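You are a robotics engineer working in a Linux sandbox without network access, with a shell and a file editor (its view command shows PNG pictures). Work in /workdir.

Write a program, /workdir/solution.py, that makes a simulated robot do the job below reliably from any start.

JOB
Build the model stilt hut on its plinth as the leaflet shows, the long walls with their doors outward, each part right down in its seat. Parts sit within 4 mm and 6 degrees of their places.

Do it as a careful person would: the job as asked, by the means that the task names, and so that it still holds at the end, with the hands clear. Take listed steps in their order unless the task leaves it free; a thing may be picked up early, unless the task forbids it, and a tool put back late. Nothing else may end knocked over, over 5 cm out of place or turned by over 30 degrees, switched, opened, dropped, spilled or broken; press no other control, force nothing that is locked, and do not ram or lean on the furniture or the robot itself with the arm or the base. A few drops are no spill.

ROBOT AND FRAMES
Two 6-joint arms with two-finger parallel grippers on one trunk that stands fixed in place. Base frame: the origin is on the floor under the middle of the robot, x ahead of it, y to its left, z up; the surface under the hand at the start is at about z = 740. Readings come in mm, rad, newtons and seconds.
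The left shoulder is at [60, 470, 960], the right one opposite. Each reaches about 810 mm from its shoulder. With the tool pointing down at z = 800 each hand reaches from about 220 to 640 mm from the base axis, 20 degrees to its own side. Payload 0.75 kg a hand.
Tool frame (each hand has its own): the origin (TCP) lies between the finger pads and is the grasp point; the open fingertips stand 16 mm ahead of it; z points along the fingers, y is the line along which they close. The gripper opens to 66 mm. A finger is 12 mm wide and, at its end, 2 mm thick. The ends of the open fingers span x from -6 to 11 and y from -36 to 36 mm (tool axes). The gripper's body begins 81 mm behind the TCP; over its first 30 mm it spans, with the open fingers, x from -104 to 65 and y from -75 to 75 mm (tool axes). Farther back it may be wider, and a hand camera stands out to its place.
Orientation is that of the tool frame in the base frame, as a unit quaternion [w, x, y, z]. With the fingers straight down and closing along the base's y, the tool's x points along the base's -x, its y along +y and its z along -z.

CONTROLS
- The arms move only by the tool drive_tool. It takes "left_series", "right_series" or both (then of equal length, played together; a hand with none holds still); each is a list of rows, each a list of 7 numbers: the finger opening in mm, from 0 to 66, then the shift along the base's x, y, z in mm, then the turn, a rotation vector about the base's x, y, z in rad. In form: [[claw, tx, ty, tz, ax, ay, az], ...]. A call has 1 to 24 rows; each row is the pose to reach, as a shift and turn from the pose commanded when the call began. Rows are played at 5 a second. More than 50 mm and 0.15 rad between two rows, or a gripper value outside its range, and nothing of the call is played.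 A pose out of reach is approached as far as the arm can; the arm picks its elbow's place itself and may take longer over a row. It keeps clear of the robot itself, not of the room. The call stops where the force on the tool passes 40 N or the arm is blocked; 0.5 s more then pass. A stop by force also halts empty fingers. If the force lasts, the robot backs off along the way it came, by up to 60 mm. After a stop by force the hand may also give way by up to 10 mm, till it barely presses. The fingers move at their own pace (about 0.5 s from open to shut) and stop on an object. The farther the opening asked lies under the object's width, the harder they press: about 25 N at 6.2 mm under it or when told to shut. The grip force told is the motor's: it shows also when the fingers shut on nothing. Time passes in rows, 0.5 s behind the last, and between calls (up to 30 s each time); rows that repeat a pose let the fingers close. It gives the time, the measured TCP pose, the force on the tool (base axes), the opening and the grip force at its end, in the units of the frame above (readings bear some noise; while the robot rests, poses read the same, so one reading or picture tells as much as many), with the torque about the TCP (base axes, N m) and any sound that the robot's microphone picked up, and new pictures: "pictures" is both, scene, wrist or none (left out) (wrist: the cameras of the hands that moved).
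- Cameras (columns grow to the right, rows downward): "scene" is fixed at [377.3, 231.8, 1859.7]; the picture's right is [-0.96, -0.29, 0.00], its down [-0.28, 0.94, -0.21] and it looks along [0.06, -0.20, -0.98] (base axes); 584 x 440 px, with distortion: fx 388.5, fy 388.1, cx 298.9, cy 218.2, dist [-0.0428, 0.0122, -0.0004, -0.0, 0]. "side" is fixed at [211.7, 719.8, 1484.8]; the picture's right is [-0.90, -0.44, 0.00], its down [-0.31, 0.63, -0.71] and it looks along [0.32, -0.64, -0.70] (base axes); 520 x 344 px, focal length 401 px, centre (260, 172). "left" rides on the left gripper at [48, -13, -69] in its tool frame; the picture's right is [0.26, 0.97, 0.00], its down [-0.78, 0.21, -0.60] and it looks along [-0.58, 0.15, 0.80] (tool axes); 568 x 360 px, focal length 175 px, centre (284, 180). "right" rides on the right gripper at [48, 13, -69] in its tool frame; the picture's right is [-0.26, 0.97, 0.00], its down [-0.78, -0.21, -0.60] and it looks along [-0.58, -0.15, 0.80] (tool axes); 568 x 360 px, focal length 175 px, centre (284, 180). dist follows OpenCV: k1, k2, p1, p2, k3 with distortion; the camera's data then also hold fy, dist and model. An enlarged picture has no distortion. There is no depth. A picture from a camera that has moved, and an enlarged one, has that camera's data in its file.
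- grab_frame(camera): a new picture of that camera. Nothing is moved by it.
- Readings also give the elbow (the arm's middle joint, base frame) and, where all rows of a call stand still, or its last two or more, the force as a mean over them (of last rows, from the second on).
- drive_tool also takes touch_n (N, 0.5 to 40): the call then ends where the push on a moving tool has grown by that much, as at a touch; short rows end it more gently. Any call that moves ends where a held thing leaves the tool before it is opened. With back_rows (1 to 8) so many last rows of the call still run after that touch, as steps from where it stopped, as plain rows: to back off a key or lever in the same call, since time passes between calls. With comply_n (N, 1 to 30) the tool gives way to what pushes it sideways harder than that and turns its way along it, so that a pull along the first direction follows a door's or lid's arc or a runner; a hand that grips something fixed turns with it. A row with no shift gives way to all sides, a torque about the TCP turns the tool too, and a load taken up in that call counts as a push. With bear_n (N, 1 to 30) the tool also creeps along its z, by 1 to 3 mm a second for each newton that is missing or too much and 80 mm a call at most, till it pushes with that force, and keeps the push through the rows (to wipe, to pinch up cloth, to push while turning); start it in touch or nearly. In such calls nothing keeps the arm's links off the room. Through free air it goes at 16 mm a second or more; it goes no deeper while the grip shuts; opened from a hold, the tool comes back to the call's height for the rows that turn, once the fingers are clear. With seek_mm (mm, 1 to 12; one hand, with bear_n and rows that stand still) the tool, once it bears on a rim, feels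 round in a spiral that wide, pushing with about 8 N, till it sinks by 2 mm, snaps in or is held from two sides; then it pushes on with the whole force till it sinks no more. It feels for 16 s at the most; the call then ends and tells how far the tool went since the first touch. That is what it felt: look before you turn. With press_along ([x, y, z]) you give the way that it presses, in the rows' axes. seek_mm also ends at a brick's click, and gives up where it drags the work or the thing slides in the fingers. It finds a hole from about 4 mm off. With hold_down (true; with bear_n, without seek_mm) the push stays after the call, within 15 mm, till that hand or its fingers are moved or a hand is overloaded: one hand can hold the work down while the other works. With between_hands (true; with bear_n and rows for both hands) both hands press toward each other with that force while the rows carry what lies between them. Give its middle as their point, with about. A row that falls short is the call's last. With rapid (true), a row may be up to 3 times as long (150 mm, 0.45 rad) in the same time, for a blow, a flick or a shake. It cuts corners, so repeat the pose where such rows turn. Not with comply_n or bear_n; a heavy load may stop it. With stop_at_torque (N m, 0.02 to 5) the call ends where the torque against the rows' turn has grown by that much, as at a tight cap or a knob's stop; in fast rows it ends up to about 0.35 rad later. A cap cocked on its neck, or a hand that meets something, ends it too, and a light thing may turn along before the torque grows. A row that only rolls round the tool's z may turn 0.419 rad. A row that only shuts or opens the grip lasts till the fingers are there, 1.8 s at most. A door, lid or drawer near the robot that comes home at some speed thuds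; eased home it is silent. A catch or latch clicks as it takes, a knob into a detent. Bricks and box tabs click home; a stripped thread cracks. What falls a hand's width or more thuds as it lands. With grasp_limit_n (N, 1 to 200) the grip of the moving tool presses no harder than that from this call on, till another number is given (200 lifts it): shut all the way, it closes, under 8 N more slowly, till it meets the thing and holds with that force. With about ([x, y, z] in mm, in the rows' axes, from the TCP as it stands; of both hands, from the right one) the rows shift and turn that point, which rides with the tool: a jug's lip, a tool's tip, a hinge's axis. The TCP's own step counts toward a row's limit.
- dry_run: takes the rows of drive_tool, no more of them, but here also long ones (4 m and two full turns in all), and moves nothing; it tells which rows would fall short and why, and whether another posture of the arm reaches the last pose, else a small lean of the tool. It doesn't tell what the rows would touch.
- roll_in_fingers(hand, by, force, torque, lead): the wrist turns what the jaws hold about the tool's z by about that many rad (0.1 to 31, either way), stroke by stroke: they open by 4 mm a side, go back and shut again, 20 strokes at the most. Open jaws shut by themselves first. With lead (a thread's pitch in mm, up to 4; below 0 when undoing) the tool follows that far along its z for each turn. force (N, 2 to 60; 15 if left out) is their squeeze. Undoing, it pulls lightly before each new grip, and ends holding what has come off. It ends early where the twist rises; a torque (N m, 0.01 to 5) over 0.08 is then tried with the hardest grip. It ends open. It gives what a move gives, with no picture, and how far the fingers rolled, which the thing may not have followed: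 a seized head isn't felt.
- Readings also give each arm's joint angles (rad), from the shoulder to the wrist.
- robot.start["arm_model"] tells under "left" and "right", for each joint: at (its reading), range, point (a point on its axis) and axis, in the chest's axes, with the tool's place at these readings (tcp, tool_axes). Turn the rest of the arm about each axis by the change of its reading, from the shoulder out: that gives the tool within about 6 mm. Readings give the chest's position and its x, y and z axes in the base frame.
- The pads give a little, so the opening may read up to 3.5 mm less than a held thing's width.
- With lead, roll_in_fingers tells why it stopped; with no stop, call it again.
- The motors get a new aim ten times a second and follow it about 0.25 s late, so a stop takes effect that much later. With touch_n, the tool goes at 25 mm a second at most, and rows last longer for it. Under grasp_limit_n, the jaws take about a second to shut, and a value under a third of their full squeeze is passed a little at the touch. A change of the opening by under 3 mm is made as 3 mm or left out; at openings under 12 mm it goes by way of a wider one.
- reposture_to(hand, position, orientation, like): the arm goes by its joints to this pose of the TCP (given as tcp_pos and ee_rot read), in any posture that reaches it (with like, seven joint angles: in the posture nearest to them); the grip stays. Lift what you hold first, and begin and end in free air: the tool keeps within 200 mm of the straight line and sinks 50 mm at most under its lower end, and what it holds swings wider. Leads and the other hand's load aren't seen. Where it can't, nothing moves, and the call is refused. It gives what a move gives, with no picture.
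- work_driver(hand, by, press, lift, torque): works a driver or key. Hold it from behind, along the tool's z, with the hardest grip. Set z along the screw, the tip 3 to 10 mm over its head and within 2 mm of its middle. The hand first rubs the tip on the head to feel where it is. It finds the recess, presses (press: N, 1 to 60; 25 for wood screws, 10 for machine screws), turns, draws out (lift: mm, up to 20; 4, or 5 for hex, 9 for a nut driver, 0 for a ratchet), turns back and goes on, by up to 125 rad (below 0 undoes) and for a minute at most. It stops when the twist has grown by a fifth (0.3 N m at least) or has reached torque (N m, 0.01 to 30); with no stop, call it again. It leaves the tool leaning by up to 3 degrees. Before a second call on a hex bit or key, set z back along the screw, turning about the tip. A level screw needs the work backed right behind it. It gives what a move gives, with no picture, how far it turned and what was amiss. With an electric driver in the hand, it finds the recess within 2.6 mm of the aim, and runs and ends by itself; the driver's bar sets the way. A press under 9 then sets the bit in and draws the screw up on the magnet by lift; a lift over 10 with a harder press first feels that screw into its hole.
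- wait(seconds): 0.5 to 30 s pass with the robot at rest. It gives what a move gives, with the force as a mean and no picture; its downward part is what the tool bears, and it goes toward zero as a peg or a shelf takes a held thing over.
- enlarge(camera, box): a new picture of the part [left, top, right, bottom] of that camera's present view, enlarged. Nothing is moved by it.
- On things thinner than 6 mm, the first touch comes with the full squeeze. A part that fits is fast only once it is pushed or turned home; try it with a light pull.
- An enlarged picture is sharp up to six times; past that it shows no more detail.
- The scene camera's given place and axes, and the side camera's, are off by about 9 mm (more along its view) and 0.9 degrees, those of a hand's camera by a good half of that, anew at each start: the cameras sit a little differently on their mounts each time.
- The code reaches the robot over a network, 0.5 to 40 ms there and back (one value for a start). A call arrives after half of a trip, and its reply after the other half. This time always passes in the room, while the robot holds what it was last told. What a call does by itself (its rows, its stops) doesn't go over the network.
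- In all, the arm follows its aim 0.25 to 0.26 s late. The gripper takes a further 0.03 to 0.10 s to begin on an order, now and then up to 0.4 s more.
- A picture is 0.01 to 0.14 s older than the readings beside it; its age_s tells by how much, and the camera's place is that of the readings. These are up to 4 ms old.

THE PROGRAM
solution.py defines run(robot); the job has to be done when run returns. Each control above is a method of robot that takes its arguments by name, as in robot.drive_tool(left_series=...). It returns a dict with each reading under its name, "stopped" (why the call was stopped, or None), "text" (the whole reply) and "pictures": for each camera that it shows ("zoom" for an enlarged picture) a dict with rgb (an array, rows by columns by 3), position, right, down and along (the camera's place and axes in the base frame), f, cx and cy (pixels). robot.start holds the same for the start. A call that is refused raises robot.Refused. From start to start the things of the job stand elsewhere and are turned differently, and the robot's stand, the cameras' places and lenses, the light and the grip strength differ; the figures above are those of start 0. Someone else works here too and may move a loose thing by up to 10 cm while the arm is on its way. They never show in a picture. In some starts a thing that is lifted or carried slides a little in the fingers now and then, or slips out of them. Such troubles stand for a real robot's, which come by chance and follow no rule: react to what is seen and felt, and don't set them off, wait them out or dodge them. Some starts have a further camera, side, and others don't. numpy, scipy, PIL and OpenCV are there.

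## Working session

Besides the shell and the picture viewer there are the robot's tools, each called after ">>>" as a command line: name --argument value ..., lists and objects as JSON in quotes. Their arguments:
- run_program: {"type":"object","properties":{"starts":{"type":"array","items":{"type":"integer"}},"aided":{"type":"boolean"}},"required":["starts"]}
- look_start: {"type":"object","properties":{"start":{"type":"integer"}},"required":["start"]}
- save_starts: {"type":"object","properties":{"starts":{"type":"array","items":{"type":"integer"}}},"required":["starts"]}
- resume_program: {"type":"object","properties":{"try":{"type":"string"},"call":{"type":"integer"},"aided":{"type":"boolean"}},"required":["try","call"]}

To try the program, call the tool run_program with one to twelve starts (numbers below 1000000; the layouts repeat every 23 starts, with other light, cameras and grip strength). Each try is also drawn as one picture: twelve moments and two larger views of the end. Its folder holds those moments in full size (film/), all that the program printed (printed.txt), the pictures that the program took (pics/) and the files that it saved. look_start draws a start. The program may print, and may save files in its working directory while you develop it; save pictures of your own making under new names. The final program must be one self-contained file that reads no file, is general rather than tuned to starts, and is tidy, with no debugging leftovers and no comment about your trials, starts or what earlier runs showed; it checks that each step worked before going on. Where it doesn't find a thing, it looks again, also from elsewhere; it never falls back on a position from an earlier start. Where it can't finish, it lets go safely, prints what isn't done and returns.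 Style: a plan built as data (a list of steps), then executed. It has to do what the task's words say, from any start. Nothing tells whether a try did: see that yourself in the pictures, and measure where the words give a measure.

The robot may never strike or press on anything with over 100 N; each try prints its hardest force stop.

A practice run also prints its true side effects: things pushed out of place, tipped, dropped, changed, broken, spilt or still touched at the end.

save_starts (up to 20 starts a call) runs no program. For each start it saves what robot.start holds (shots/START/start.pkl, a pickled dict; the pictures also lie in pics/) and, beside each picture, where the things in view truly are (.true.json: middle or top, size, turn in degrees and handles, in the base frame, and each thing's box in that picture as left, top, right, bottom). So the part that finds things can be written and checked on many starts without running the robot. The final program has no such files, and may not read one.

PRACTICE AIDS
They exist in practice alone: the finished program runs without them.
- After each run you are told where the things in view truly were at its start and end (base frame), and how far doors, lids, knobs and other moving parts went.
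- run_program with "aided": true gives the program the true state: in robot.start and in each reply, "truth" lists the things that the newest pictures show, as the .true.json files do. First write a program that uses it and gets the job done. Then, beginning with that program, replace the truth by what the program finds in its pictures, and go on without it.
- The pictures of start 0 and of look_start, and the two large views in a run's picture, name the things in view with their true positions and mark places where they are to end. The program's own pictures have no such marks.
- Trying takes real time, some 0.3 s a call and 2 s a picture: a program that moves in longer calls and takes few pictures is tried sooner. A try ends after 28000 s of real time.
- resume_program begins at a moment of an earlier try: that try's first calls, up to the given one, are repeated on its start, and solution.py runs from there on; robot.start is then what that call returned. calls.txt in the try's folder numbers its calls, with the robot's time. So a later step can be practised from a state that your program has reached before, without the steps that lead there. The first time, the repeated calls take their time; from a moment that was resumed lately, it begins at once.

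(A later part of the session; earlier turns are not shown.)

```bash
cd /workdir; cat dev/m9_hand.py
```

```text
from m8_plan import *
# ---------------------------------------------------------------- what one hand can do

FIRM, SOFT = 200, 1
DROOP = 16.0


def eased(first, last, rows):
    """So many steps between two sets of joint angles, shorter ones at both ends."""
    steps = np.minimum(np.minimum(np.arange(1, rows + 3), np.arange(rows + 2, 0, -1)), 3)
    return list(first + np.outer(np.cumsum(steps) / steps.sum(), last - first))


def overlap(part, tool):
    """How far the fingertips reach down past the top of a part."""
    return part.corners[:, 2].max() - placed_fingers(tool[None], [20])[0, :, 2].min()


class Opening:
    """Where a seat's opening may truly be, sideways of where it is seen, given the tries that have missed it."""

    GUESSES = np.array([(x, y, 0) for x in range(-9, 10) for y in range(-9, 10)]) / 3

    def __init__(self, seat):
        self.gates, self.push, self.inside = seat.gates, seat.push, seat.gates[-1][0] - 3.2
        self.odds = (1 + np.square(self.GUESSES).sum(1) / 4) ** -3

    def passes(self, offsets, play):
        return 1 / (1 + np.square((self.GUESSES - offsets[..., None, :])[..., :2] / play).sum(-1) ** 2)

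    def likeliest(self):
        return self.GUESSES[(math.prod(self.passes(self.GUESSES, play) for _, play in self.gates) @ self.odds).argmax()]

    def missed(self, offset, height):
        """Takes in that a try at an offset has ended at a height; tells whether one of the gates accounts for that."""
        if height > self.gates[0][0] + 3:
            return False
        for level, play in self.gates:
            through = height < level - 2.2 and level > self.gates[-1][0]
            self.odds *= 0.1 + (self.passes(offset, play) if through else 1 - self.passes(offset, play))
            if not through:
                return True


class Hand(Arm):
    def __init__(self, site, name):
        super().__init__(site.robot, name)
        self.site, self.held, self.squeeze = site, None, FIRM
        self.parking = self.aimed((80, 250, 1080), -85, 0, 0)

    def aimed(self, position, heading, tilt, roll):
        """A tool pose given for the left hand, in degrees, mirrored for the right one."""
        s = self.side
        return pose(np.multiply(position, (1, s, 1)), rot_z(s * heading * DEG) @ rot_y(math.pi - tilt * DEG) @ rot_z(s * roll * DEG))

    def relief(self, *without):
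        return Relief([thing for thing in self.site.things if thing is not self.held and thing not in without] + [PLATFORM])

    def intrusion(self, relief, tools, margin, opening=0.0, droop=1.0):
        """By how much the hand and what it holds, which may slide down by so much, would have to rise to be clear at each pose."""
        need = hand_lift(relief, self, tools, np.full(len(tools), max(self.width, opening)), margin)
        if self.held:
            need = np.maximum(need, relief.lift(placed(tools @ self.held.local, self.held.shape.start), margin, droop))
        return need

    # ---- moving

    def send(self, commands, **options):
        stopped = super().send(commands, **options)
        if self.held and self.width < 3:
            part, self.held = self.held, None
            self.site.forget(part)
            raise Trouble(f"the {part.name} has slipped out of the fingers")
        return stopped

    def crossing(self, first, last):
        tools = [self.kinematics.forward(q) for q in np.linspace(first, last, 9)]
        gaps = np.array([gap_between(a, b) for a, b in zip(tools, tools[1:])])
        pace = max(np.linalg.norm(gaps[:, :3], axis=1).max() / 42, np.linalg.norm(gaps[:, 3:], axis=1).max() / 0.125)
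        return eased(first, last, math.ceil(8 * pace))

    def route(self, goal, opening):
        """Joint angles that lead up, and those that lead across and down to a pose, no higher than it takes to clear everything."""
        relief, ends = self.relief(), (self.hand.world, goal)
        for level in np.arange(min(end[2, 3] for end in ends), 1150, 12):
            rises = [np.linspace(0, h, math.ceil(h / 14) + 1) for h in (max(level - end[2, 3], 0) for end in ends)]
            up, down = (np.array([lifted(self, end, h) for h in rise]) for end, rise in zip(ends, rises))
            first, last = (np.clip(self.joints(leg), LOWEST, HIGHEST) for leg in (up, down))
            across = self.crossing(first[-1], last[-1])
            tools = np.array([self.truth.tool(q) for q in np.linspace(first[-1], last[-1], 2 * len(across))])
            drawn_in = [tool for tool in down if norm(tool[:2, 3] - goal[:2, 3]) > 2]
            if (self.intrusion(relief, tools, 12, opening, DROOP).max() < -8
                    and (not drawn_in or self.intrusion(relief, np.array(drawn_in), 2, opening).max() < 0)):
                return [*first[1:], *first[1:][-1:]], [*across, *last[1:][-1:], *last[-2::-1]]
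        raise Trouble("there is no free way for the hand")

    def travel(self, goal, opening=None):
        """Goes to a pose over all that stands in between; the fingers take a new opening once they are up."""
        opening = self.opening if opening is None else float(np.clip(opening, 0, WIDEST))
        (up, onward), self.bias = self.route(goal, opening), np.eye(4)
        if up and opening != self.opening:
            self.unhindered(self.follow(up))
            up = []
        self.opening = opening
        self.unhindered(self.follow(up + onward, hold=1))
        if self.astray:
            self.repost(self.commanded)

    def unhindered(self, stopped):
        if stopped:
            raise Trouble(f"the {self.name} hand was stopped on its way")

    def move(self, goal, pace=5.0, learn=True):
        """Moves the tool along a straight line, by so many mm a row."""
        start = self.hand.world
        gap = gap_between(start, goal)
        count = math.ceil(max(norm(gap[:3]) / pace, norm(gap[3:]) / 0.05, 0.1))
        self.unhindered(self.follow([self.joints(blend(start, goal, (i + 1) / count)) for i in range(count)], learn))

    def rise(self, height):
        self.move(lifted(self, self.hand.world, height), learn=False)

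    def care(self, points):
        """How much each shift and turn of the tool matters when these points of it have to meet their places."""
        return 1 / np.array([0.4, 0.4, 1.2, 0.7 * DEG, 0.7 * DEG, min(0.8 * DEG, 0.8 / (norm(points[0] - points[-1]) + 1))])

    def miss(self, goal, points):
        return np.linalg.norm((apply(goal, points) - apply(self.hand.world, points))[:, :2], axis=1).max()

    def hover(self, goal, points, within, tries=4):
        """Creeps down to a pose till some points of the tool lie near enough to their places sideways."""
        while tries > 0:
            above = self.hand.world[2, 3] - goal[2, 3]
            if self.miss(goal, points) < within and -1.5 < above < 1.5:
                return
            self.unhindered(self.creep(raised(goal, max(0.45 * above * (above > 5), above - 14)), points.mean(0), self.care(points)))
            tries -= above < 5 or self.hand.world[2, 3] - goal[2, 3] > max(0.85 * above, above - 6)
            note("  hover", self.miss(goal, points), self.hand.world[2, 3] - goal[2, 3])  # dev

    def lower(self, goal, points, past=0.0, push=6.5):
        """Goes down in short steps to a pose or so far past it; tells how far above it the hand has come to rest."""
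        above = aim = self.hand.world[2, 3] - goal[2, 3]
        for _ in range(30):
            if above < 0.7 - past or above - aim >= push or aim <= -past - 3.5:
                break
            before, aim = above, max(min(aim, above) - 3.0, min(-past, aim - 1.5))
            stopped = self.creep(raised(goal, aim), points.mean(0), self.care(points) * (1, 1, 2, 1, 1, 1), learn=False)
            above = self.hand.world[2, 3] - goal[2, 3]
            note("  lower", aim, apply(self.hand.world, points.mean(0)) - apply(goal, points.mean(0)), gap_between(goal, self.hand.world)[3:] / DEG, np.array(self.reply[self.name + "_contact_force"]), stopped)  # dev
            if stopped:
                break
            if above > before + 1:
                aim = above
        return above

    def haul(self, shift):
        """Drags what the fingers hold across the table, leading the soft joints by the pull that it takes."""
        start, way, pull = self.hand.world, unit(shift), 3 * unit(shift)
        for _ in range(int(norm(shift) / 2) + 20):
            done = (self.hand.world[:3, 3] - start[:3, 3]) @ way
            if done > norm(shift) - 1.5 or norm(pull) > 22 or self.width < 3:
                break
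            goal = shifted(start, min(done + 4, norm(shift)) * way)
            q = self.joints(goal)
            lead = self.slack.leads(q, np.sign(self.joints(shifted(goal, way)) - q), 0.0)
            self.unhindered(self.send([q + lead + pull @ self.kinematics.jacobian(q)[:3] / STIFFNESS] * 2))
            pull += np.clip(0.25 * (goal[:3, 3] - self.hand.world[:3, 3]), -1, 1)
            note("  haul", done, pull, gap_between(goal, self.hand.world) * [1, 1, 1, 57, 57, 57], self.width, np.array(self.reply[self.name + "_contact_force"]))  # dev
        self.relax()

    def relax(self):
        """Stops pushing on what the hand touches."""
        self.send([self.q + self.slack.leads(self.q, np.zeros(6), self.commanded - self.q)])

    def set_opening(self, opening):
        self.opening = float(np.clip(opening, 0, WIDEST))
        self.send([self.commanded] * 2)

    def set_squeeze(self, newtons):
        if newtons != self.squeeze:
            self.squeeze = newtons
            self.send([self.commanded] * 4, grasp_limit_n=newtons)

    def park(self):
        if norm(self.hand.world[:3, 3] - self.parking[:3, 3]) > 60:
            self.travel(self.parking)

    # ---- looking

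    def look(self, point, sought, *doubts):
        """Corrects the poses of the hand, of the things near a point and, within the first doubt that will do, of the sought one.

        Tells how well the sought one's edges agree, and notes other things whose edges don't."""
        site = self.site
        shots = [site.hand_shot(self), site.hand_shot(self, point, 2.2)]
        known = [thing for thing in site.things if thing.name != "leaflet" and thing is not sought
                 and norm(thing.middle - point) < 170 + thing.shape.radius]
        others, given = site.things + self.fingers + [site.table], {thing: thing.local for thing in known + [sought]}
        free = {self.hand: spread(1.2, 0.3)}
        for thing in known:
            if thing.parent is None:
                free[thing] = planar(thing, 1.0, 0.3) if thing is site.plinth else planar(thing, 2.0, 2.0)
            elif thing is not self.held:
                thing.local, free[thing] = thing.home, spread(0.5, 0.5, 0.3, 0.6)
        if known:
            Fit([(shots[0], known)], free, others).settle((6,))
        best = (-1.0,)
        for doubt in doubts:
            sought.local = given[sought]
            alone = Fit([(shot, [sought]) for shot in shots], {sought: doubt}, others, 3.0)
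            support = alone.search((4.0, 2.0), 400, 200).settle((5, 3)).support(sought)[0]
            note("  alone", support, twist_between(given[sought], sought.local) * [1, 1, 1, 57, 57, 57])  # dev
            if support > best[0] + 0.06:
                best = support, sought.local, doubt
            if support > 0.9:
                break
        sought.local = given[sought]
        fit = Fit([(shot, known + [sought]) for shot in shots], {**free, sought: best[2]}, others)
        sought.local = best[1]
        support = fit.settle((4, 3)).support(sought)[0]
        vote = hue_vote(shots[1], sought, others)
        support *= vote > -0.65
        show("look", fit)  # dev
        note("  each", [(t.name, t.parent is site.plinth, round(float(s), 2), int(n)) for t in known for s, n in [fit.support(t)] if n > 10 and s < 0.65])  # dev
        amiss = [thing for thing in known for share, count in [fit.support(thing)] if count > 40 and share < 0.35]
        site.suspects += [thing for thing in amiss if thing not in site.suspects]
        for thing in amiss + [sought] * int(support < 0.45):
            thing.local = given[thing]
        seen, sought.doubt = self.hand.local, fit.covariance(sought)
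        if fit.support(*known, sought)[0] > 0.55:
            self.truth.learn(self.q, self.camera.world, fit.covariance(self.hand) + spread(0.7, 0.15))
            self.bias = inverse(self.truth.tool(self.q)) @ seen
        self.update()
        note("  look", sought.name, np.array(fit.support(sought)), "vote", vote, "all", np.array(fit.support(*known)), "bias", twist_between(np.eye(4), self.bias) * [1, 1, 1, 57, 57, 57], "sd", np.sqrt(np.diag(fit.covariance(sought))) * [1, 1, 1, 57, 57, 57])  # dev
        return support

    def behold(self, part, point, doubt):
        """Looks at a part that rests somewhere and may be so far off its pose, or askew; tells whether it is there."""
        level, askew = planar(part, doubt, 1.2 * doubt), planar(part, doubt, 1.2 * doubt, 0.7 * doubt, 1.3 * doubt)
        if part.parent is not None:
            level, askew = spread(0.7, 0.7), spread(0.7, 0.7, 0.3, doubt)
        part.support = self.look(point, part, level, askew)
        part.home, part.sure = part.local, part.support > 0.55
        return part.sure

    def plain_view(self, tool):
        """A pose near this one in which the held part stands out well against what lies behind it."""
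        part, site = self.held, self.site
        tools = np.array([lifted(self, shifted(tool, (x, y, 0)), z) for z in (0, 25) for x in (0, -24, 24) for y in (0, -24, 24)])
        fair = np.isfinite(strain(self, tools)) & (self.intrusion(self.relief(), tools, 7) < 0)
        shot = Shot(site.lenses[self.name], self.camera)
        outline = Outline(shot, [part], self.fingers)
        pixels = np.vstack([outline.pixel + step * outline.across for step in (-7, -3, 3, 7)])
        best = np.inf, tools[0]
        for option in tools[fair] if len(pixels) else ():
            shot.frame = Frame(option @ self.camera.local)
            behind = Hits(shot, [thing for thing in site.things if thing is not part], pixels).material
            alike = (behind != UNKNOWN) & (abs(PALETTE[behind] - PALETTE[part.shape.solids[0].material]).max(1) < 40)
            best = min(best, (alike.mean() + 0.0005 * norm(option[:3, 3] - tool[:3, 3]), option), key=lambda item: item[0])
        return best[1]

    # ---- taking and putting

    def free_opening(self, relief, tool, width, most):
        """The widest opening up to so much over a width at which the fingers keep clear at a pose."""
        for extra in np.arange(most, 5, -2.0):
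            opening = min(width + extra, WIDEST)
            if relief.lift(placed_fingers(tool[None], [opening]), 3, 0.0)[0] < 0:
                return opening
        return min(width + 5, WIDEST)

    def close_on(self, thing, entry, width, over):
        """Comes down from so far above a tool pose, given in a thing's frame, and shuts the fingers on so much of a width."""
        relief, pads = self.relief(thing), PAD_MIDDLE[None]
        opening = self.free_opening(relief, thing.world @ entry, width, 21)
        self.travel(lifted(self, thing.world @ entry, over + 22), opening)
        for doubt, height in ((5.0, over + 6), (1.5, min(over, 7))):
            if not self.behold(thing, apply(thing.world @ entry, PAD_MIDDLE), doubt):
                raise Trouble(f"the {thing.name} isn't where it was")
            if np.isinf(rate_tools(self, self.relief(thing), (thing.world @ entry)[None], np.array([width + 7]), 20, 2.5, 0.4)[0][0]):
                raise Trouble(f"there is no room to take the {thing.name} this way")
            self.hover(raised(thing.world @ entry, height), pads, 1.5)
        if self.lower(thing.world @ entry, pads) > 3:
            raise Trouble(f"the fingers don't get down to the {thing.name}")
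        self.set_opening(0)
        note("  gripped", self.width, width, twist_between(thing.world @ entry, self.hand.world))  # dev
        if not -4.5 < self.width - width < 2.5:
            self.set_opening(opening)
            raise Trouble(f"the fingers don't hold the {thing.name}")

    def get_beside(self, thing, tool):
        """Brings the open fingers down beside a thing, to a tool pose given in its frame."""
        self.travel(lifted(self, thing.world @ tool, 45), WIDEST)
        if not self.behold(thing, apply(thing.world @ tool, TIP), 5.0):
            raise Trouble(f"the {thing.name} isn't where it was")
        self.hover(raised(thing.world @ tool, 18), TIP[None], 1.5)
        if self.lower(thing.world @ tool, TIP[None]) > 3:
            raise Trouble(f"the fingers don't get down beside the {thing.name}")

    def pick(self, part, grasp, entry, width):
        self.close_on(part, entry, width, overlap(part, part.world @ entry))
        off = twist_between(part.world @ entry, self.hand.world) * (1, 0, 1, 0, 1, 0)
        self.held, part.parent, part.local = part, self.hand, inverse(grasp @ nudge(off))
        part.doubt = self.play(0.7, 1.5, 0.3, 0.6) * (1 if np.allclose(grasp, entry) else 6)
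        part.was = part.local  # dev
        self.rise(20)

    def play(self, shift, turn, across=0.1, askew=0.2):
        """The covariance of the held part's pose if it slides and turns so much between the pads."""
        sizes = [shift, across, shift, askew * DEG, turn * DEG, askew * DEG]
        return carried(np.diag(np.square(sizes)), inverse(self.held.local) @ pose(PAD_MIDDLE))

    def holding(self, place):
        """The tool pose that puts the held part at a place."""
        return place @ inverse(self.held.local)

    def see_hold(self, *plays):
        """Finds how the part sits in the fingers now, having moved there by any of so many mm and degrees; tells whether it could."""
        part = self.held
        doubts = [part.doubt + self.play(*play) for play in plays]
        seen = self.look(apply(part.world, part.shape.middle * (1, 1, 0.3)), part, *doubts) > 0.45
        note("  in hand", twist_between(part.was, part.local) * [1, 1, 1, 57, 57, 57])  # dev
        return seen

    def check_hold(self, *plays):
        if not self.see_hold(*plays):
            raise Trouble(f"the {self.held.name} doesn't sit in the fingers as it should")
        if self.site.plinth in self.site.suspects:
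            raise Trouble("the plinth isn't where it was")

    def bring(self, place):
        """Carries the held part to over a place and looks how it sits in the fingers."""
        self.travel(self.plain_view(lifted(self, self.holding(place), 16)))
        self.check_hold((0.1, 0.2), (4, 10))

    def align(self, aim, feet, within):
        """Brings these points of the held part just over their places, in the pose that aim tells as the pictures show it."""
        self.move(lifted(self, self.holding(aim()), 12))
        self.hover(self.holding(raised(aim(), 6)), apply(self.held.local, feet), 2 * within, 2)
        self.check_hold((0.05, 0.1, 0.03, 0.05), (3, 6))
        self.hover(self.holding(raised(aim(), 2.2)), apply(self.held.local, feet), within)

    def sink(self, place, feet, past=0.0, push=6.5):
        """Lowers the held part to a place; tells how far above it it has come to rest."""
        return self.lower(self.holding(place), apply(self.held.local, feet), past, push)

    def peck(self, place, feet, opening):
        """Tries the held part on a seat, each time where its opening most likely is; tells how far above the place it ends."""
        part, inside = self.held, opening.inside
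        for attempt in range(6):
            aim = place @ pose(opening.likeliest())
            if attempt:
                self.rise(2.5)
                self.hover(self.holding(raised(aim, max(height + 2.2, inside + 5))), apply(part.local, feet), 0.6, 3)
            height = self.sink(raised(aim, inside), feet, 0.0, opening.push) + inside
            offset = (apply(inverse(place) @ part.world, feet) - feet).mean(0)
            note("  peck", opening.likeliest()[:2], offset, height)  # dev
            if height < inside + 1.5 or not opening.missed(offset, height):
                break
        return height

    def release(self):
        part = self.held
        self.relax()
        self.held = None
        part.attach(None)
        self.let_go(part)

    def let_go(self, part):
        self.set_opening(self.free_opening(self.relief(part), self.hand.world, self.width + 0.5, 17))
        self.set_squeeze(FIRM)
        self.rise(overlap(part, self.hand.world) + 8)

    def put_down(self, place):
        part, middle = self.held, self.held.shape.middle[None]
        self.bring(place)
        self.align(lambda: place, middle, 2.5)
        above = self.sink(place, middle, 1.5)
        note("  rests", above)  # dev
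        self.release()
        part.local = place
        if not self.behold(part, part.middle, 3.0):
            raise Trouble(f"the {part.name} hasn't stayed where it was put")

    def feel_down(self, place):
        """Puts the held part down by touch, where it may not be seen well."""
        part = self.held
        self.travel(lifted(self, self.holding(place), 45))
        self.see_hold((0.5, 1), (4, 10), (10, 25, 1, 3))
        self.move(lifted(self, self.holding(place), 25))
        self.sink(place, part.shape.middle[None], 10.0)
        self.release()
        part.local, part.sure = place, False

    def press(self, part, touch):
        """Pushes a part down to its home with the shut fingertips; touch is their pose in its frame."""
        self.travel(lifted(self, part.world @ touch, 25), 0.0)
        self.look(apply(part.world @ touch, TIP), part, spread(0.7, 0.7, 1, 1))
        self.hover(raised(part.world @ touch, 3), TIP[None], 1.2)
        rise = apply(part.local @ touch, TIP)[2] - apply(part.home @ touch, TIP)[2]
        above = self.lower(raised(part.world @ touch, -rise), TIP[None], 1.0, 5.5)
        note("  pressed", rise, above)  # dev
        self.rise(20)
        self.set_opening(30)
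```

```bash
cd /workdir; cat dev/m10_choose.py
```

```text
from m9_hand import *
# ---------------------------------------------------------------- choosing how to carry a part

Carry = collections.namedtuple("Carry", "cost hand part grasp entry width place seat")
NO_CARRY = Carry(np.inf, *[None] * 7)
RELAY_COST, AWKWARD = 3.0, 8.0


def cheapest(carries):
    return min(carries, key=lambda carry: carry.cost, default=NO_CARRY)


def carry_by(cost, hand, part, grasps, row, place, seat=None):
    return Carry(cost, hand, part, grasps.tools[row], grasps.entries[row], grasps.widths[row], place, seat)


@functools.cache
def upright_grasps(kind):
    return Grasps.of(kind, [STANDING]).suited(STANDING)


def grasps_between(kind, first, second):
    """The grasps that take a part as it lies at a first pose and put it down as at a second."""
    if max(lean_of(first), lean_of(second)) < 8 * DEG:
        return upright_grasps(kind)
    return Grasps.of(kind, [first, second], 0.5).suited(first, 0.5).suited(second)


@functools.cache
def stopovers(kind):
    """The resting poses from which a part can be stood upright, with the carries that takes and the grasps for the first."""
    found, waiting = [(STANDING, 0, upright_grasps(kind))], dict(enumerate(RESTS[kind][1:]))
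    for goal, carries, _ in found:
        for i, rest in list(waiting.items()):
            grasps = grasps_between(kind, rest, goal)
            if len(grasps):
                found.append((waiting.pop(i), carries + 1, grasps.varied()))
    return found


@functools.cache
def seating_tools():
    """For each seat, the tool poses in the plinth's frame that the hut leaves room for at its turn, and their costs."""
    plinth = Body("plinth", SHAPES["plinth"], upright(500, 0, TABLE_Z))
    built, found = [plinth], []
    for stage in leaflet_stages():
        relief = Relief(built)
        for seat in stage:
            grasps, variants = upright_grasps(seat.kind), np.array(seat.variants[:1 if seat.kind == "stilt" else 2])
            tools = (variants[:, None] @ grasps.tools).reshape(-1, 4, 4)
            fingers = placed_fingers(plinth.world @ tools, np.tile(np.minimum(grasps.widths + 5, WIDEST), len(variants)))
            lift = np.maximum(relief.lift(fingers, 2, 1.0), relief.lift(placed(plinth.world @ tools, PALM_POINTS[1]), 8, 4))
            found.append((seat, tools[lift <= seat.spare], (np.tile(grasps.costs, len(variants)) + 0.5 * (lift > 0))[lift <= seat.spare]))
        built += [Body(seat.kind, SHAPES[seat.kind], seat.place, plinth) for seat in stage]
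    return found


def dragged(place, point, shift):
    """Where the plinth ends up when one of its points is dragged by a shift; it rubs on the table at its corners."""
    for _ in range(10):
        swing = np.cross(UP, place[:3, :3] @ point)
        turn = swing @ shift / 10 / (SHAPES["plinth"].radius ** 2 + swing @ swing)
        place = pose(place[:3, 3] + shift / 10 - turn * swing, rot_z(turn) @ place[:3, :3])
    return place


def in_place(origin, place, share):
    """Whether the plinth is within this share of how far it may be moved and turned."""
    gap = gap_between(origin, place)
    return norm(gap[:3]) < 50 * share and abs(gap[5]) < 30 * DEG * share


def pushing_tools(outward):
    """Tool poses in the plinth's frame with both fingertips at the middle of its side that faces this way."""
    aheads = [(-math.sin(tilt) * outward - math.cos(tilt) * UP, way * np.cross(UP, outward)) for tilt in TILTS[2:6] for way in BOTH]
    rotations = np.array([np.array([np.cross(closing, ahead), closing, ahead]).T for ahead, closing in aheads])
    return poses_of(outward * (SHAPES["plinth"].high + 4) + 0.5 * PLINTH_TOP * UP - rotations @ TIP, rotations)


class Planner:
    def __init__(self, site, hands):
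        self.site, self.hands, self.whim = site, hands, 0.0
        self.random = np.random.default_rng(0)

    def takes(self, part, rest, relief, askew):
        """For each hand that has any, the priced grasps that take a part from where it is and can put it down in a resting pose."""
        grasps = grasps_between(part.name, part.world, rest)
        if askew:
            grasps = grasps.joined([grasps.askew(part.world, s * lean * DEG, s * twist * DEG)
                                    for lean, twist in ((10, 0), (18, 0), (0, 14), (0, 26)) for s in BOTH])
        costs = {hand: rate_tools(hand, relief, part.world @ grasps.entries, grasps.widths + 9, 30, 1.5)[0] for hand in self.hands if len(grasps)}
        return {hand: grasps.priced(cost + self.whim * self.random.random(len(cost))) for hand, cost in costs.items() if np.isfinite(cost).any()}

    def seatings(self, hand, relief, seat, tools, widths, caution=1.0):
        """For each of some grasps: the cost of seating a part with it, the variant of the seat, and the height to let go at."""
        tools = (self.site.plinth.world @ np.array(seat.variants))[:, None] @ tools
        rated = rate_tools(hand, relief, tools.reshape(-1, 4, 4), np.tile(widths + 5, len(tools)), seat.depth + 12, seat.spare, caution)
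        costs, lifts = (a.reshape(len(tools), -1) for a in rated)
        variants = costs.argmin(0)
        return costs.min(0), variants, lifts[variants, np.arange(len(variants))]

    def finals(self, seat, relief):
        """For each hand that has any, the priced grasps with which it can fill a seat."""
        grasps = upright_grasps(seat.kind)
        finals = {hand: grasps.priced(self.seatings(hand, relief, seat, grasps.tools, grasps.widths)[0]) for hand in self.hands}
        return {hand: grasps.varied() for hand, grasps in finals.items() if len(grasps)}

    def free_places(self, part, rest, avoid=(), on_plinth=False):
        """Poses in which a part could rest on the table or on the plinth, well clear of all else."""
        base, low, high = ((shifted(self.site.plinth.world, PLINTH_TOP * UP), (-85, -80), (85, 80)) if on_plinth
                           else (self.site.table.world, (-280, -480), (120, 480)))
        x, y, yaw = self.random.uniform((*low, -math.pi), (*high, math.pi), (12000, 3)).T
        middle = apply(rest, part.shape.centre) * (1, 1, 0) + (0, 0, TABLE_Z)
        places = base @ poses_of(np.c_[x, y, 0 * x], Rotation.from_rotvec(np.outer(yaw, UP)).as_matrix()) @ shifted(rest, -middle)
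        relief = Relief([thing for thing in self.site.things if thing is not part] + list(avoid))
        points = np.vstack([part.shape.start[::3], 0.4 * part.shape.start[::8] + 0.6 * part.shape.middle])
        return places[relief.heights(placed(places, points), 12).max(1) < base[2, 3] + 1][:3000]

    def brink(self, part, places):
        """The cost of places near the table's edges, where a part that slips would fall to the floor."""
        table = self.site.table
        middles = placed(inverse(table.world) @ places, part.shape.centre[None])[:, 0, :2]
        return 2.5 * np.square(np.maximum(1 - (table.shape.high[:2] - abs(middles)).min(1) / 130, 0))

    def best_at(self, places, relief, options):
        """For each place, the cheapest of the hands' grasps there: its cost, hand and row. Without a relief only reach counts."""
        best = np.full((3, len(places)), np.inf)
        for hand, grasps in options.items():
            tools = places[:, None] @ grasps.tools
            costs = strain(hand, tools) + grasps.costs
            rows = np.nonzero(np.isfinite(costs) & (costs <= np.sort(costs, axis=1)[:, :6][:, -1:]))
            if relief and len(rows[0]):
                costs[:] = np.inf
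                costs[rows] = grasps.costs[rows[1]] + rate_tools(hand, relief, tools[rows], grasps.widths[rows[1]] + 9, 30)[0]
            better = costs.min(1) < best[0]
            best[:, better] = np.array([costs.min(1), np.full(len(places), self.hands.index(hand)), costs.argmin(1)])[:, better]
        return best

    def relay(self, part, places, relief, takes, later, gives):
        """The best carry that puts a part down where, in a later relief, a hand can take it with one of the grasps that it gives on with."""
        rough = self.best_at(places, None, takes)[0] + self.best_at(places, None, gives)[0] + self.brink(part, places)
        places = places[np.argsort(rough)[:min(150, np.isfinite(rough).sum())]]
        first, second = self.best_at(places, relief, takes), self.best_at(places, later, gives)
        costs = first[0] + second[0] + self.brink(part, places)
        if not np.isfinite(costs).any():
            return NO_CARRY
        i = costs.argmin()
        hand = self.hands[int(first[1, i])]
        return carry_by(costs[i], hand, part, takes[hand], int(first[2, i]), places[i])

    def relays(self, part, relief, finals, askew, limit=np.inf, avoid=()):
        """The best carry under a limit of cost that begins to stand a part where a hand can take it with a final grasp."""
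        best, last = NO_CARRY, min(grasps.costs.min() for grasps in finals.values())
        for rest, carries, onward in stopovers(part.name)[:1 if lean_of(part.world) < 8 * DEG else None]:
            gives, later = ({hand: onward for hand in self.hands}, last + 2 * RELAY_COST * carries) if carries else (finals, 0)
            takes = {hand: grasps.varied() for hand, grasps in self.takes(part, rest, relief, askew).items()}
            least = sum(min((grasps.costs.min() for grasps in side.values()), default=np.inf) for side in (takes, gives))
            if least + later + RELAY_COST < min(limit, best.cost):
                carry = self.relay(part, self.free_places(part, rest, avoid), relief, takes, relief, gives)
                best = cheapest([best, carry._replace(cost=carry.cost + later + RELAY_COST)])
        return best

    def toward(self, seat, parts):
        """The best next carry toward filling a seat with one of these parts."""
        best, reliefs = NO_CARRY, {part: self.hands[0].relief(part) for part in parts}
        for askew in (False, True):
            for part, relief in reliefs.items():
                for hand, grasps in self.takes(part, STANDING, relief, askew).items():
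                    costs, variants, _ = self.seatings(hand, relief, seat, grasps.tools, grasps.widths)
                    row = (costs + grasps.costs).argmin()
                    best = cheapest([best, carry_by(costs[row] + grasps.costs[row], hand, part, grasps, row, seat.variants[variants[row]], seat)])
            for part, relief in reliefs.items() if best.cost > RELAY_COST + 1 else ():
                finals = self.finals(seat, relief)
                if finals:
                    best = cheapest([best, self.relays(part, relief, finals, askew, best.cost)])
            if best.cost < AWKWARD:
                break
        return best

    def aside(self, part, avoid=()):
        """The best carry that takes a part off where it is."""
        finals = {hand: upright_grasps(part.name).varied() for hand in self.hands}
        avoid = [*avoid, Body(part.name, part.shape, part.world)]
        return self.relays(part, self.hands[0].relief(part), finals, True, avoid=avoid)

    def awkward_seats(self, seats):
        """Plays the building through on the map: the seats that would be hard to fill, with the parts and things there by then."""
        site, things, found = self.site, self.site.things, []
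        site.things = list(things)
        for seat in seats:
            parts = [part for part in site.named(seat.kind) if part in things]
            carry = self.toward(seat, parts)
            if parts and carry.cost > AWKWARD:
                found.append((seat, parts, list(site.things), carry.cost))
            site.things = [thing for thing in site.things if thing is not (carry.part or next(iter(parts), None))]
            site.things.append(Body(seat.kind, SHAPES[seat.kind], seat.place, site.plinth))
        site.things = things
        return found

    def ready(self, seat, part, things):
        """The best carry that lays a part ready for a time when these things stand there, and the best one by way of the plinth."""
        relief, later = self.hands[0].relief(part), Relief([thing for thing in things if thing is not part] + [PLATFORM])
        takes = {hand: grasps.varied() for hand, grasps in self.takes(part, STANDING, relief, True).items()}
        finals = self.finals(seat, later)
        onward = {hand: upright_grasps(part.name).varied() for hand in finals if hand not in takes}
        return (self.relay(part, self.free_places(part, STANDING), relief, takes, later, finals),
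                self.relay(part, self.free_places(part, STANDING, on_plinth=True), relief, takes, relief, onward))

    def refuge(self, hand):
        """The best free place for what a hand holds."""
        part, relief, options = hand.held, hand.relief(), []
        for rest in RESTS[part.name]:
            places = self.free_places(part, rest)[:400]
            costs = rate_tools(hand, relief, places @ inverse(part.local), np.full(len(places), hand.width + 9), 45, 10.0)[0]
            costs += 3 * (rest is not STANDING) + self.brink(part, places) + np.linalg.norm(places[:, :2, 3] - part.middle[:2], axis=1) / 200
            options.append((costs.min(), places[costs.argmin()]))
        cost, place = min(options, key=lambda option: option[0])
        if np.isinf(cost):
            raise Trouble(f"there is no place to put the {part.name} down")
        return place

    def pointings(self, point, backs, opening, rise):
        """Hands and tool poses, the best first, that have the fingertips at a point, or so far back from it."""
        tools = np.concatenate([pointing_at(point) @ pose((0, 0, -back)) for back in backs])
        relief, away = self.hands[0].relief(), np.repeat(backs, len(POINTINGS)) / 60
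        costs = [rate_tools(hand, relief, tools, np.full(len(tools), opening), rise)[0] + away for hand in self.hands]
        costs = np.ravel(costs) + (0.5 + self.whim) * self.random.random(2 * len(tools))
        return [(self.hands[i // len(tools)], tools[i % len(tools)]) for i in np.argsort(costs)[:min(16, np.isfinite(costs).sum())]]

    # ---- the plinth's place

    def detours(self, kind):
        """What each hand pays for having parts of a kind passed to it."""
        parts = [part for part in self.site.named(kind) if part.parent is not self.site.plinth]
        takers = {hand for part in parts for hand in self.takes(part, STANDING, self.hands[0].relief(part), False)}
        return {hand: (hand not in takers) * (RELAY_COST - 1 + SHAPES[kind].radius / 40) for hand in self.hands}

    def reach_cost(self, place, detours):
        """How awkward some seats are to fill with the plinth at a place, the worst ones counting most."""
        costs = [min((np.maximum(strain(hand, place @ tools), strain(hand, raised(place @ tools, seat.depth + 12))) + costs).min() + detour
                     for hand, detour in detours[seat.label].items()) for seat, tools, costs in seating_tools() if seat.label in detours]
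        return float(np.linalg.norm(np.minimum(costs, 20), 3))

    def handles(self):
        """For each hand, the grasps by which it can drag the plinth at its pegs."""
        plinth, grasps = self.site.plinth, upright_grasps("plinth")
        grasps, relief = grasps.priced((placed(grasps.tools, PAD_MIDDLE[None])[:, 0, 2] - PLINTH_TOP) / 15), self.hands[0].relief(plinth)
        return {hand: grasps.priced(rate_tools(hand, relief, plinth.world @ grasps.tools, grasps.widths + 9, 30)[0]) for hand in self.hands}

    def haul_by(self, handles, point, shift):
        """The best of the handles at a point of the plinth for dragging it by a shift."""
        plinth, hauls = self.site.plinth, []
        for hand, grasps in handles.items():
            there = np.linalg.norm((placed(grasps.tools, PAD_MIDDLE[None])[:, 0] - point)[:, :2], axis=1) < 12
            tools = pose(shift) @ plinth.world @ grasps.tools
            grasps = grasps.priced(np.where(there, np.maximum(strain(hand, tools), strain(hand, raised(tools, 30))), np.inf))
            if len(grasps):
                hauls.append(carry_by(grasps.costs.min(), hand, plinth, grasps, grasps.costs.argmin(), (point, shift)))
        return cheapest(hauls)

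    def swept(self, point, shift):
        """Where the plinth passes, with some room round it, as a point of it is dragged by a shift."""
        return [Body("room", SWEPT, dragged(self.site.plinth.world, point, share * shift)) for share in (0.5, 1.0)]

    def nearer(self, origin, seats):
        """The haul that best brings some seats within easy reach, if one is worth making and can be made good again."""
        plinth, site, by_kind = self.site.plinth, self.site, {kind: self.detours(kind) for kind in {seat.kind for seat in seats}}
        detours = {seat.label: by_kind[seat.kind] for seat in seats}
        best, handles = NO_CARRY._replace(cost=self.reach_cost(plinth.world, detours) - 0.6), self.handles()
        self.was = best.cost  # dev
        for length, peg, heading in itertools.product((21, 42, 64, 85, 105), BOAT_PEGS + STAIR_PEGS, range(120, 241, 10)):
            point, shift = np.r_[peg, PLINTH_TOP], rot_z(heading * DEG) @ (length, 0, 0)
            place, room = dragged(plinth.world, point, shift), self.swept(point, shift)[-1]
            cost = 4.0 * (not in_place(origin, place, 0.9)) + abs(gap_between(origin, place)[5])
            cost += 0.6 * sum(common_area(room, thing) > 0 for thing in site.named(*KIT))
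            if (cost + 4 < best.cost and not any(common_area(room, thing) for thing in site.named("rack", "leaflet"))
                    and apply(inverse(site.table.world), room.corners)[:, 0].min() > SHAPES["table"].low[0] - 10):
                haul = self.haul_by(handles, point, shift)
                cost += 0.15 * haul.cost + self.reach_cost(place, detours)
                if cost < best.cost and abs(gap_between(origin, place)[5]) < 20 * DEG:
                    best = haul._replace(cost=cost)
        return best if best.hand else NO_CARRY

    def homeward(self, origin):
        """The push on a side of the plinth that best takes it back toward where it stood."""
        plinth, pushes = self.site.plinth, []
        relief, back = self.hands[0].relief(plinth), gap_between(plinth.world, origin)[:3]
        for hand, outward in itertools.product(self.hands, np.array(SIDES + ENDS, float)):
            way, tools = plinth.world[:3, :3] @ -outward, pushing_tools(outward)
            length = back @ way - 20
            for thing in self.site.named("rack", "leaflet"):
                while length > 5 and common_area(thing, Body("room", SWEPT, shifted(plinth.world, length * way))):
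                    length -= 4
            costs = rate_tools(hand, relief, plinth.world @ tools, np.full(len(tools), WIDEST), 45)[0]
            costs += strain(hand, pose(length * way) @ plinth.world @ tools) + norm(back - length * way) / 2
            if length > 5:
                pushes.append(Carry(costs.min(), hand, plinth, tools[costs.argmin()], None, None, length * way, None))
        return cheapest(pushes)
```

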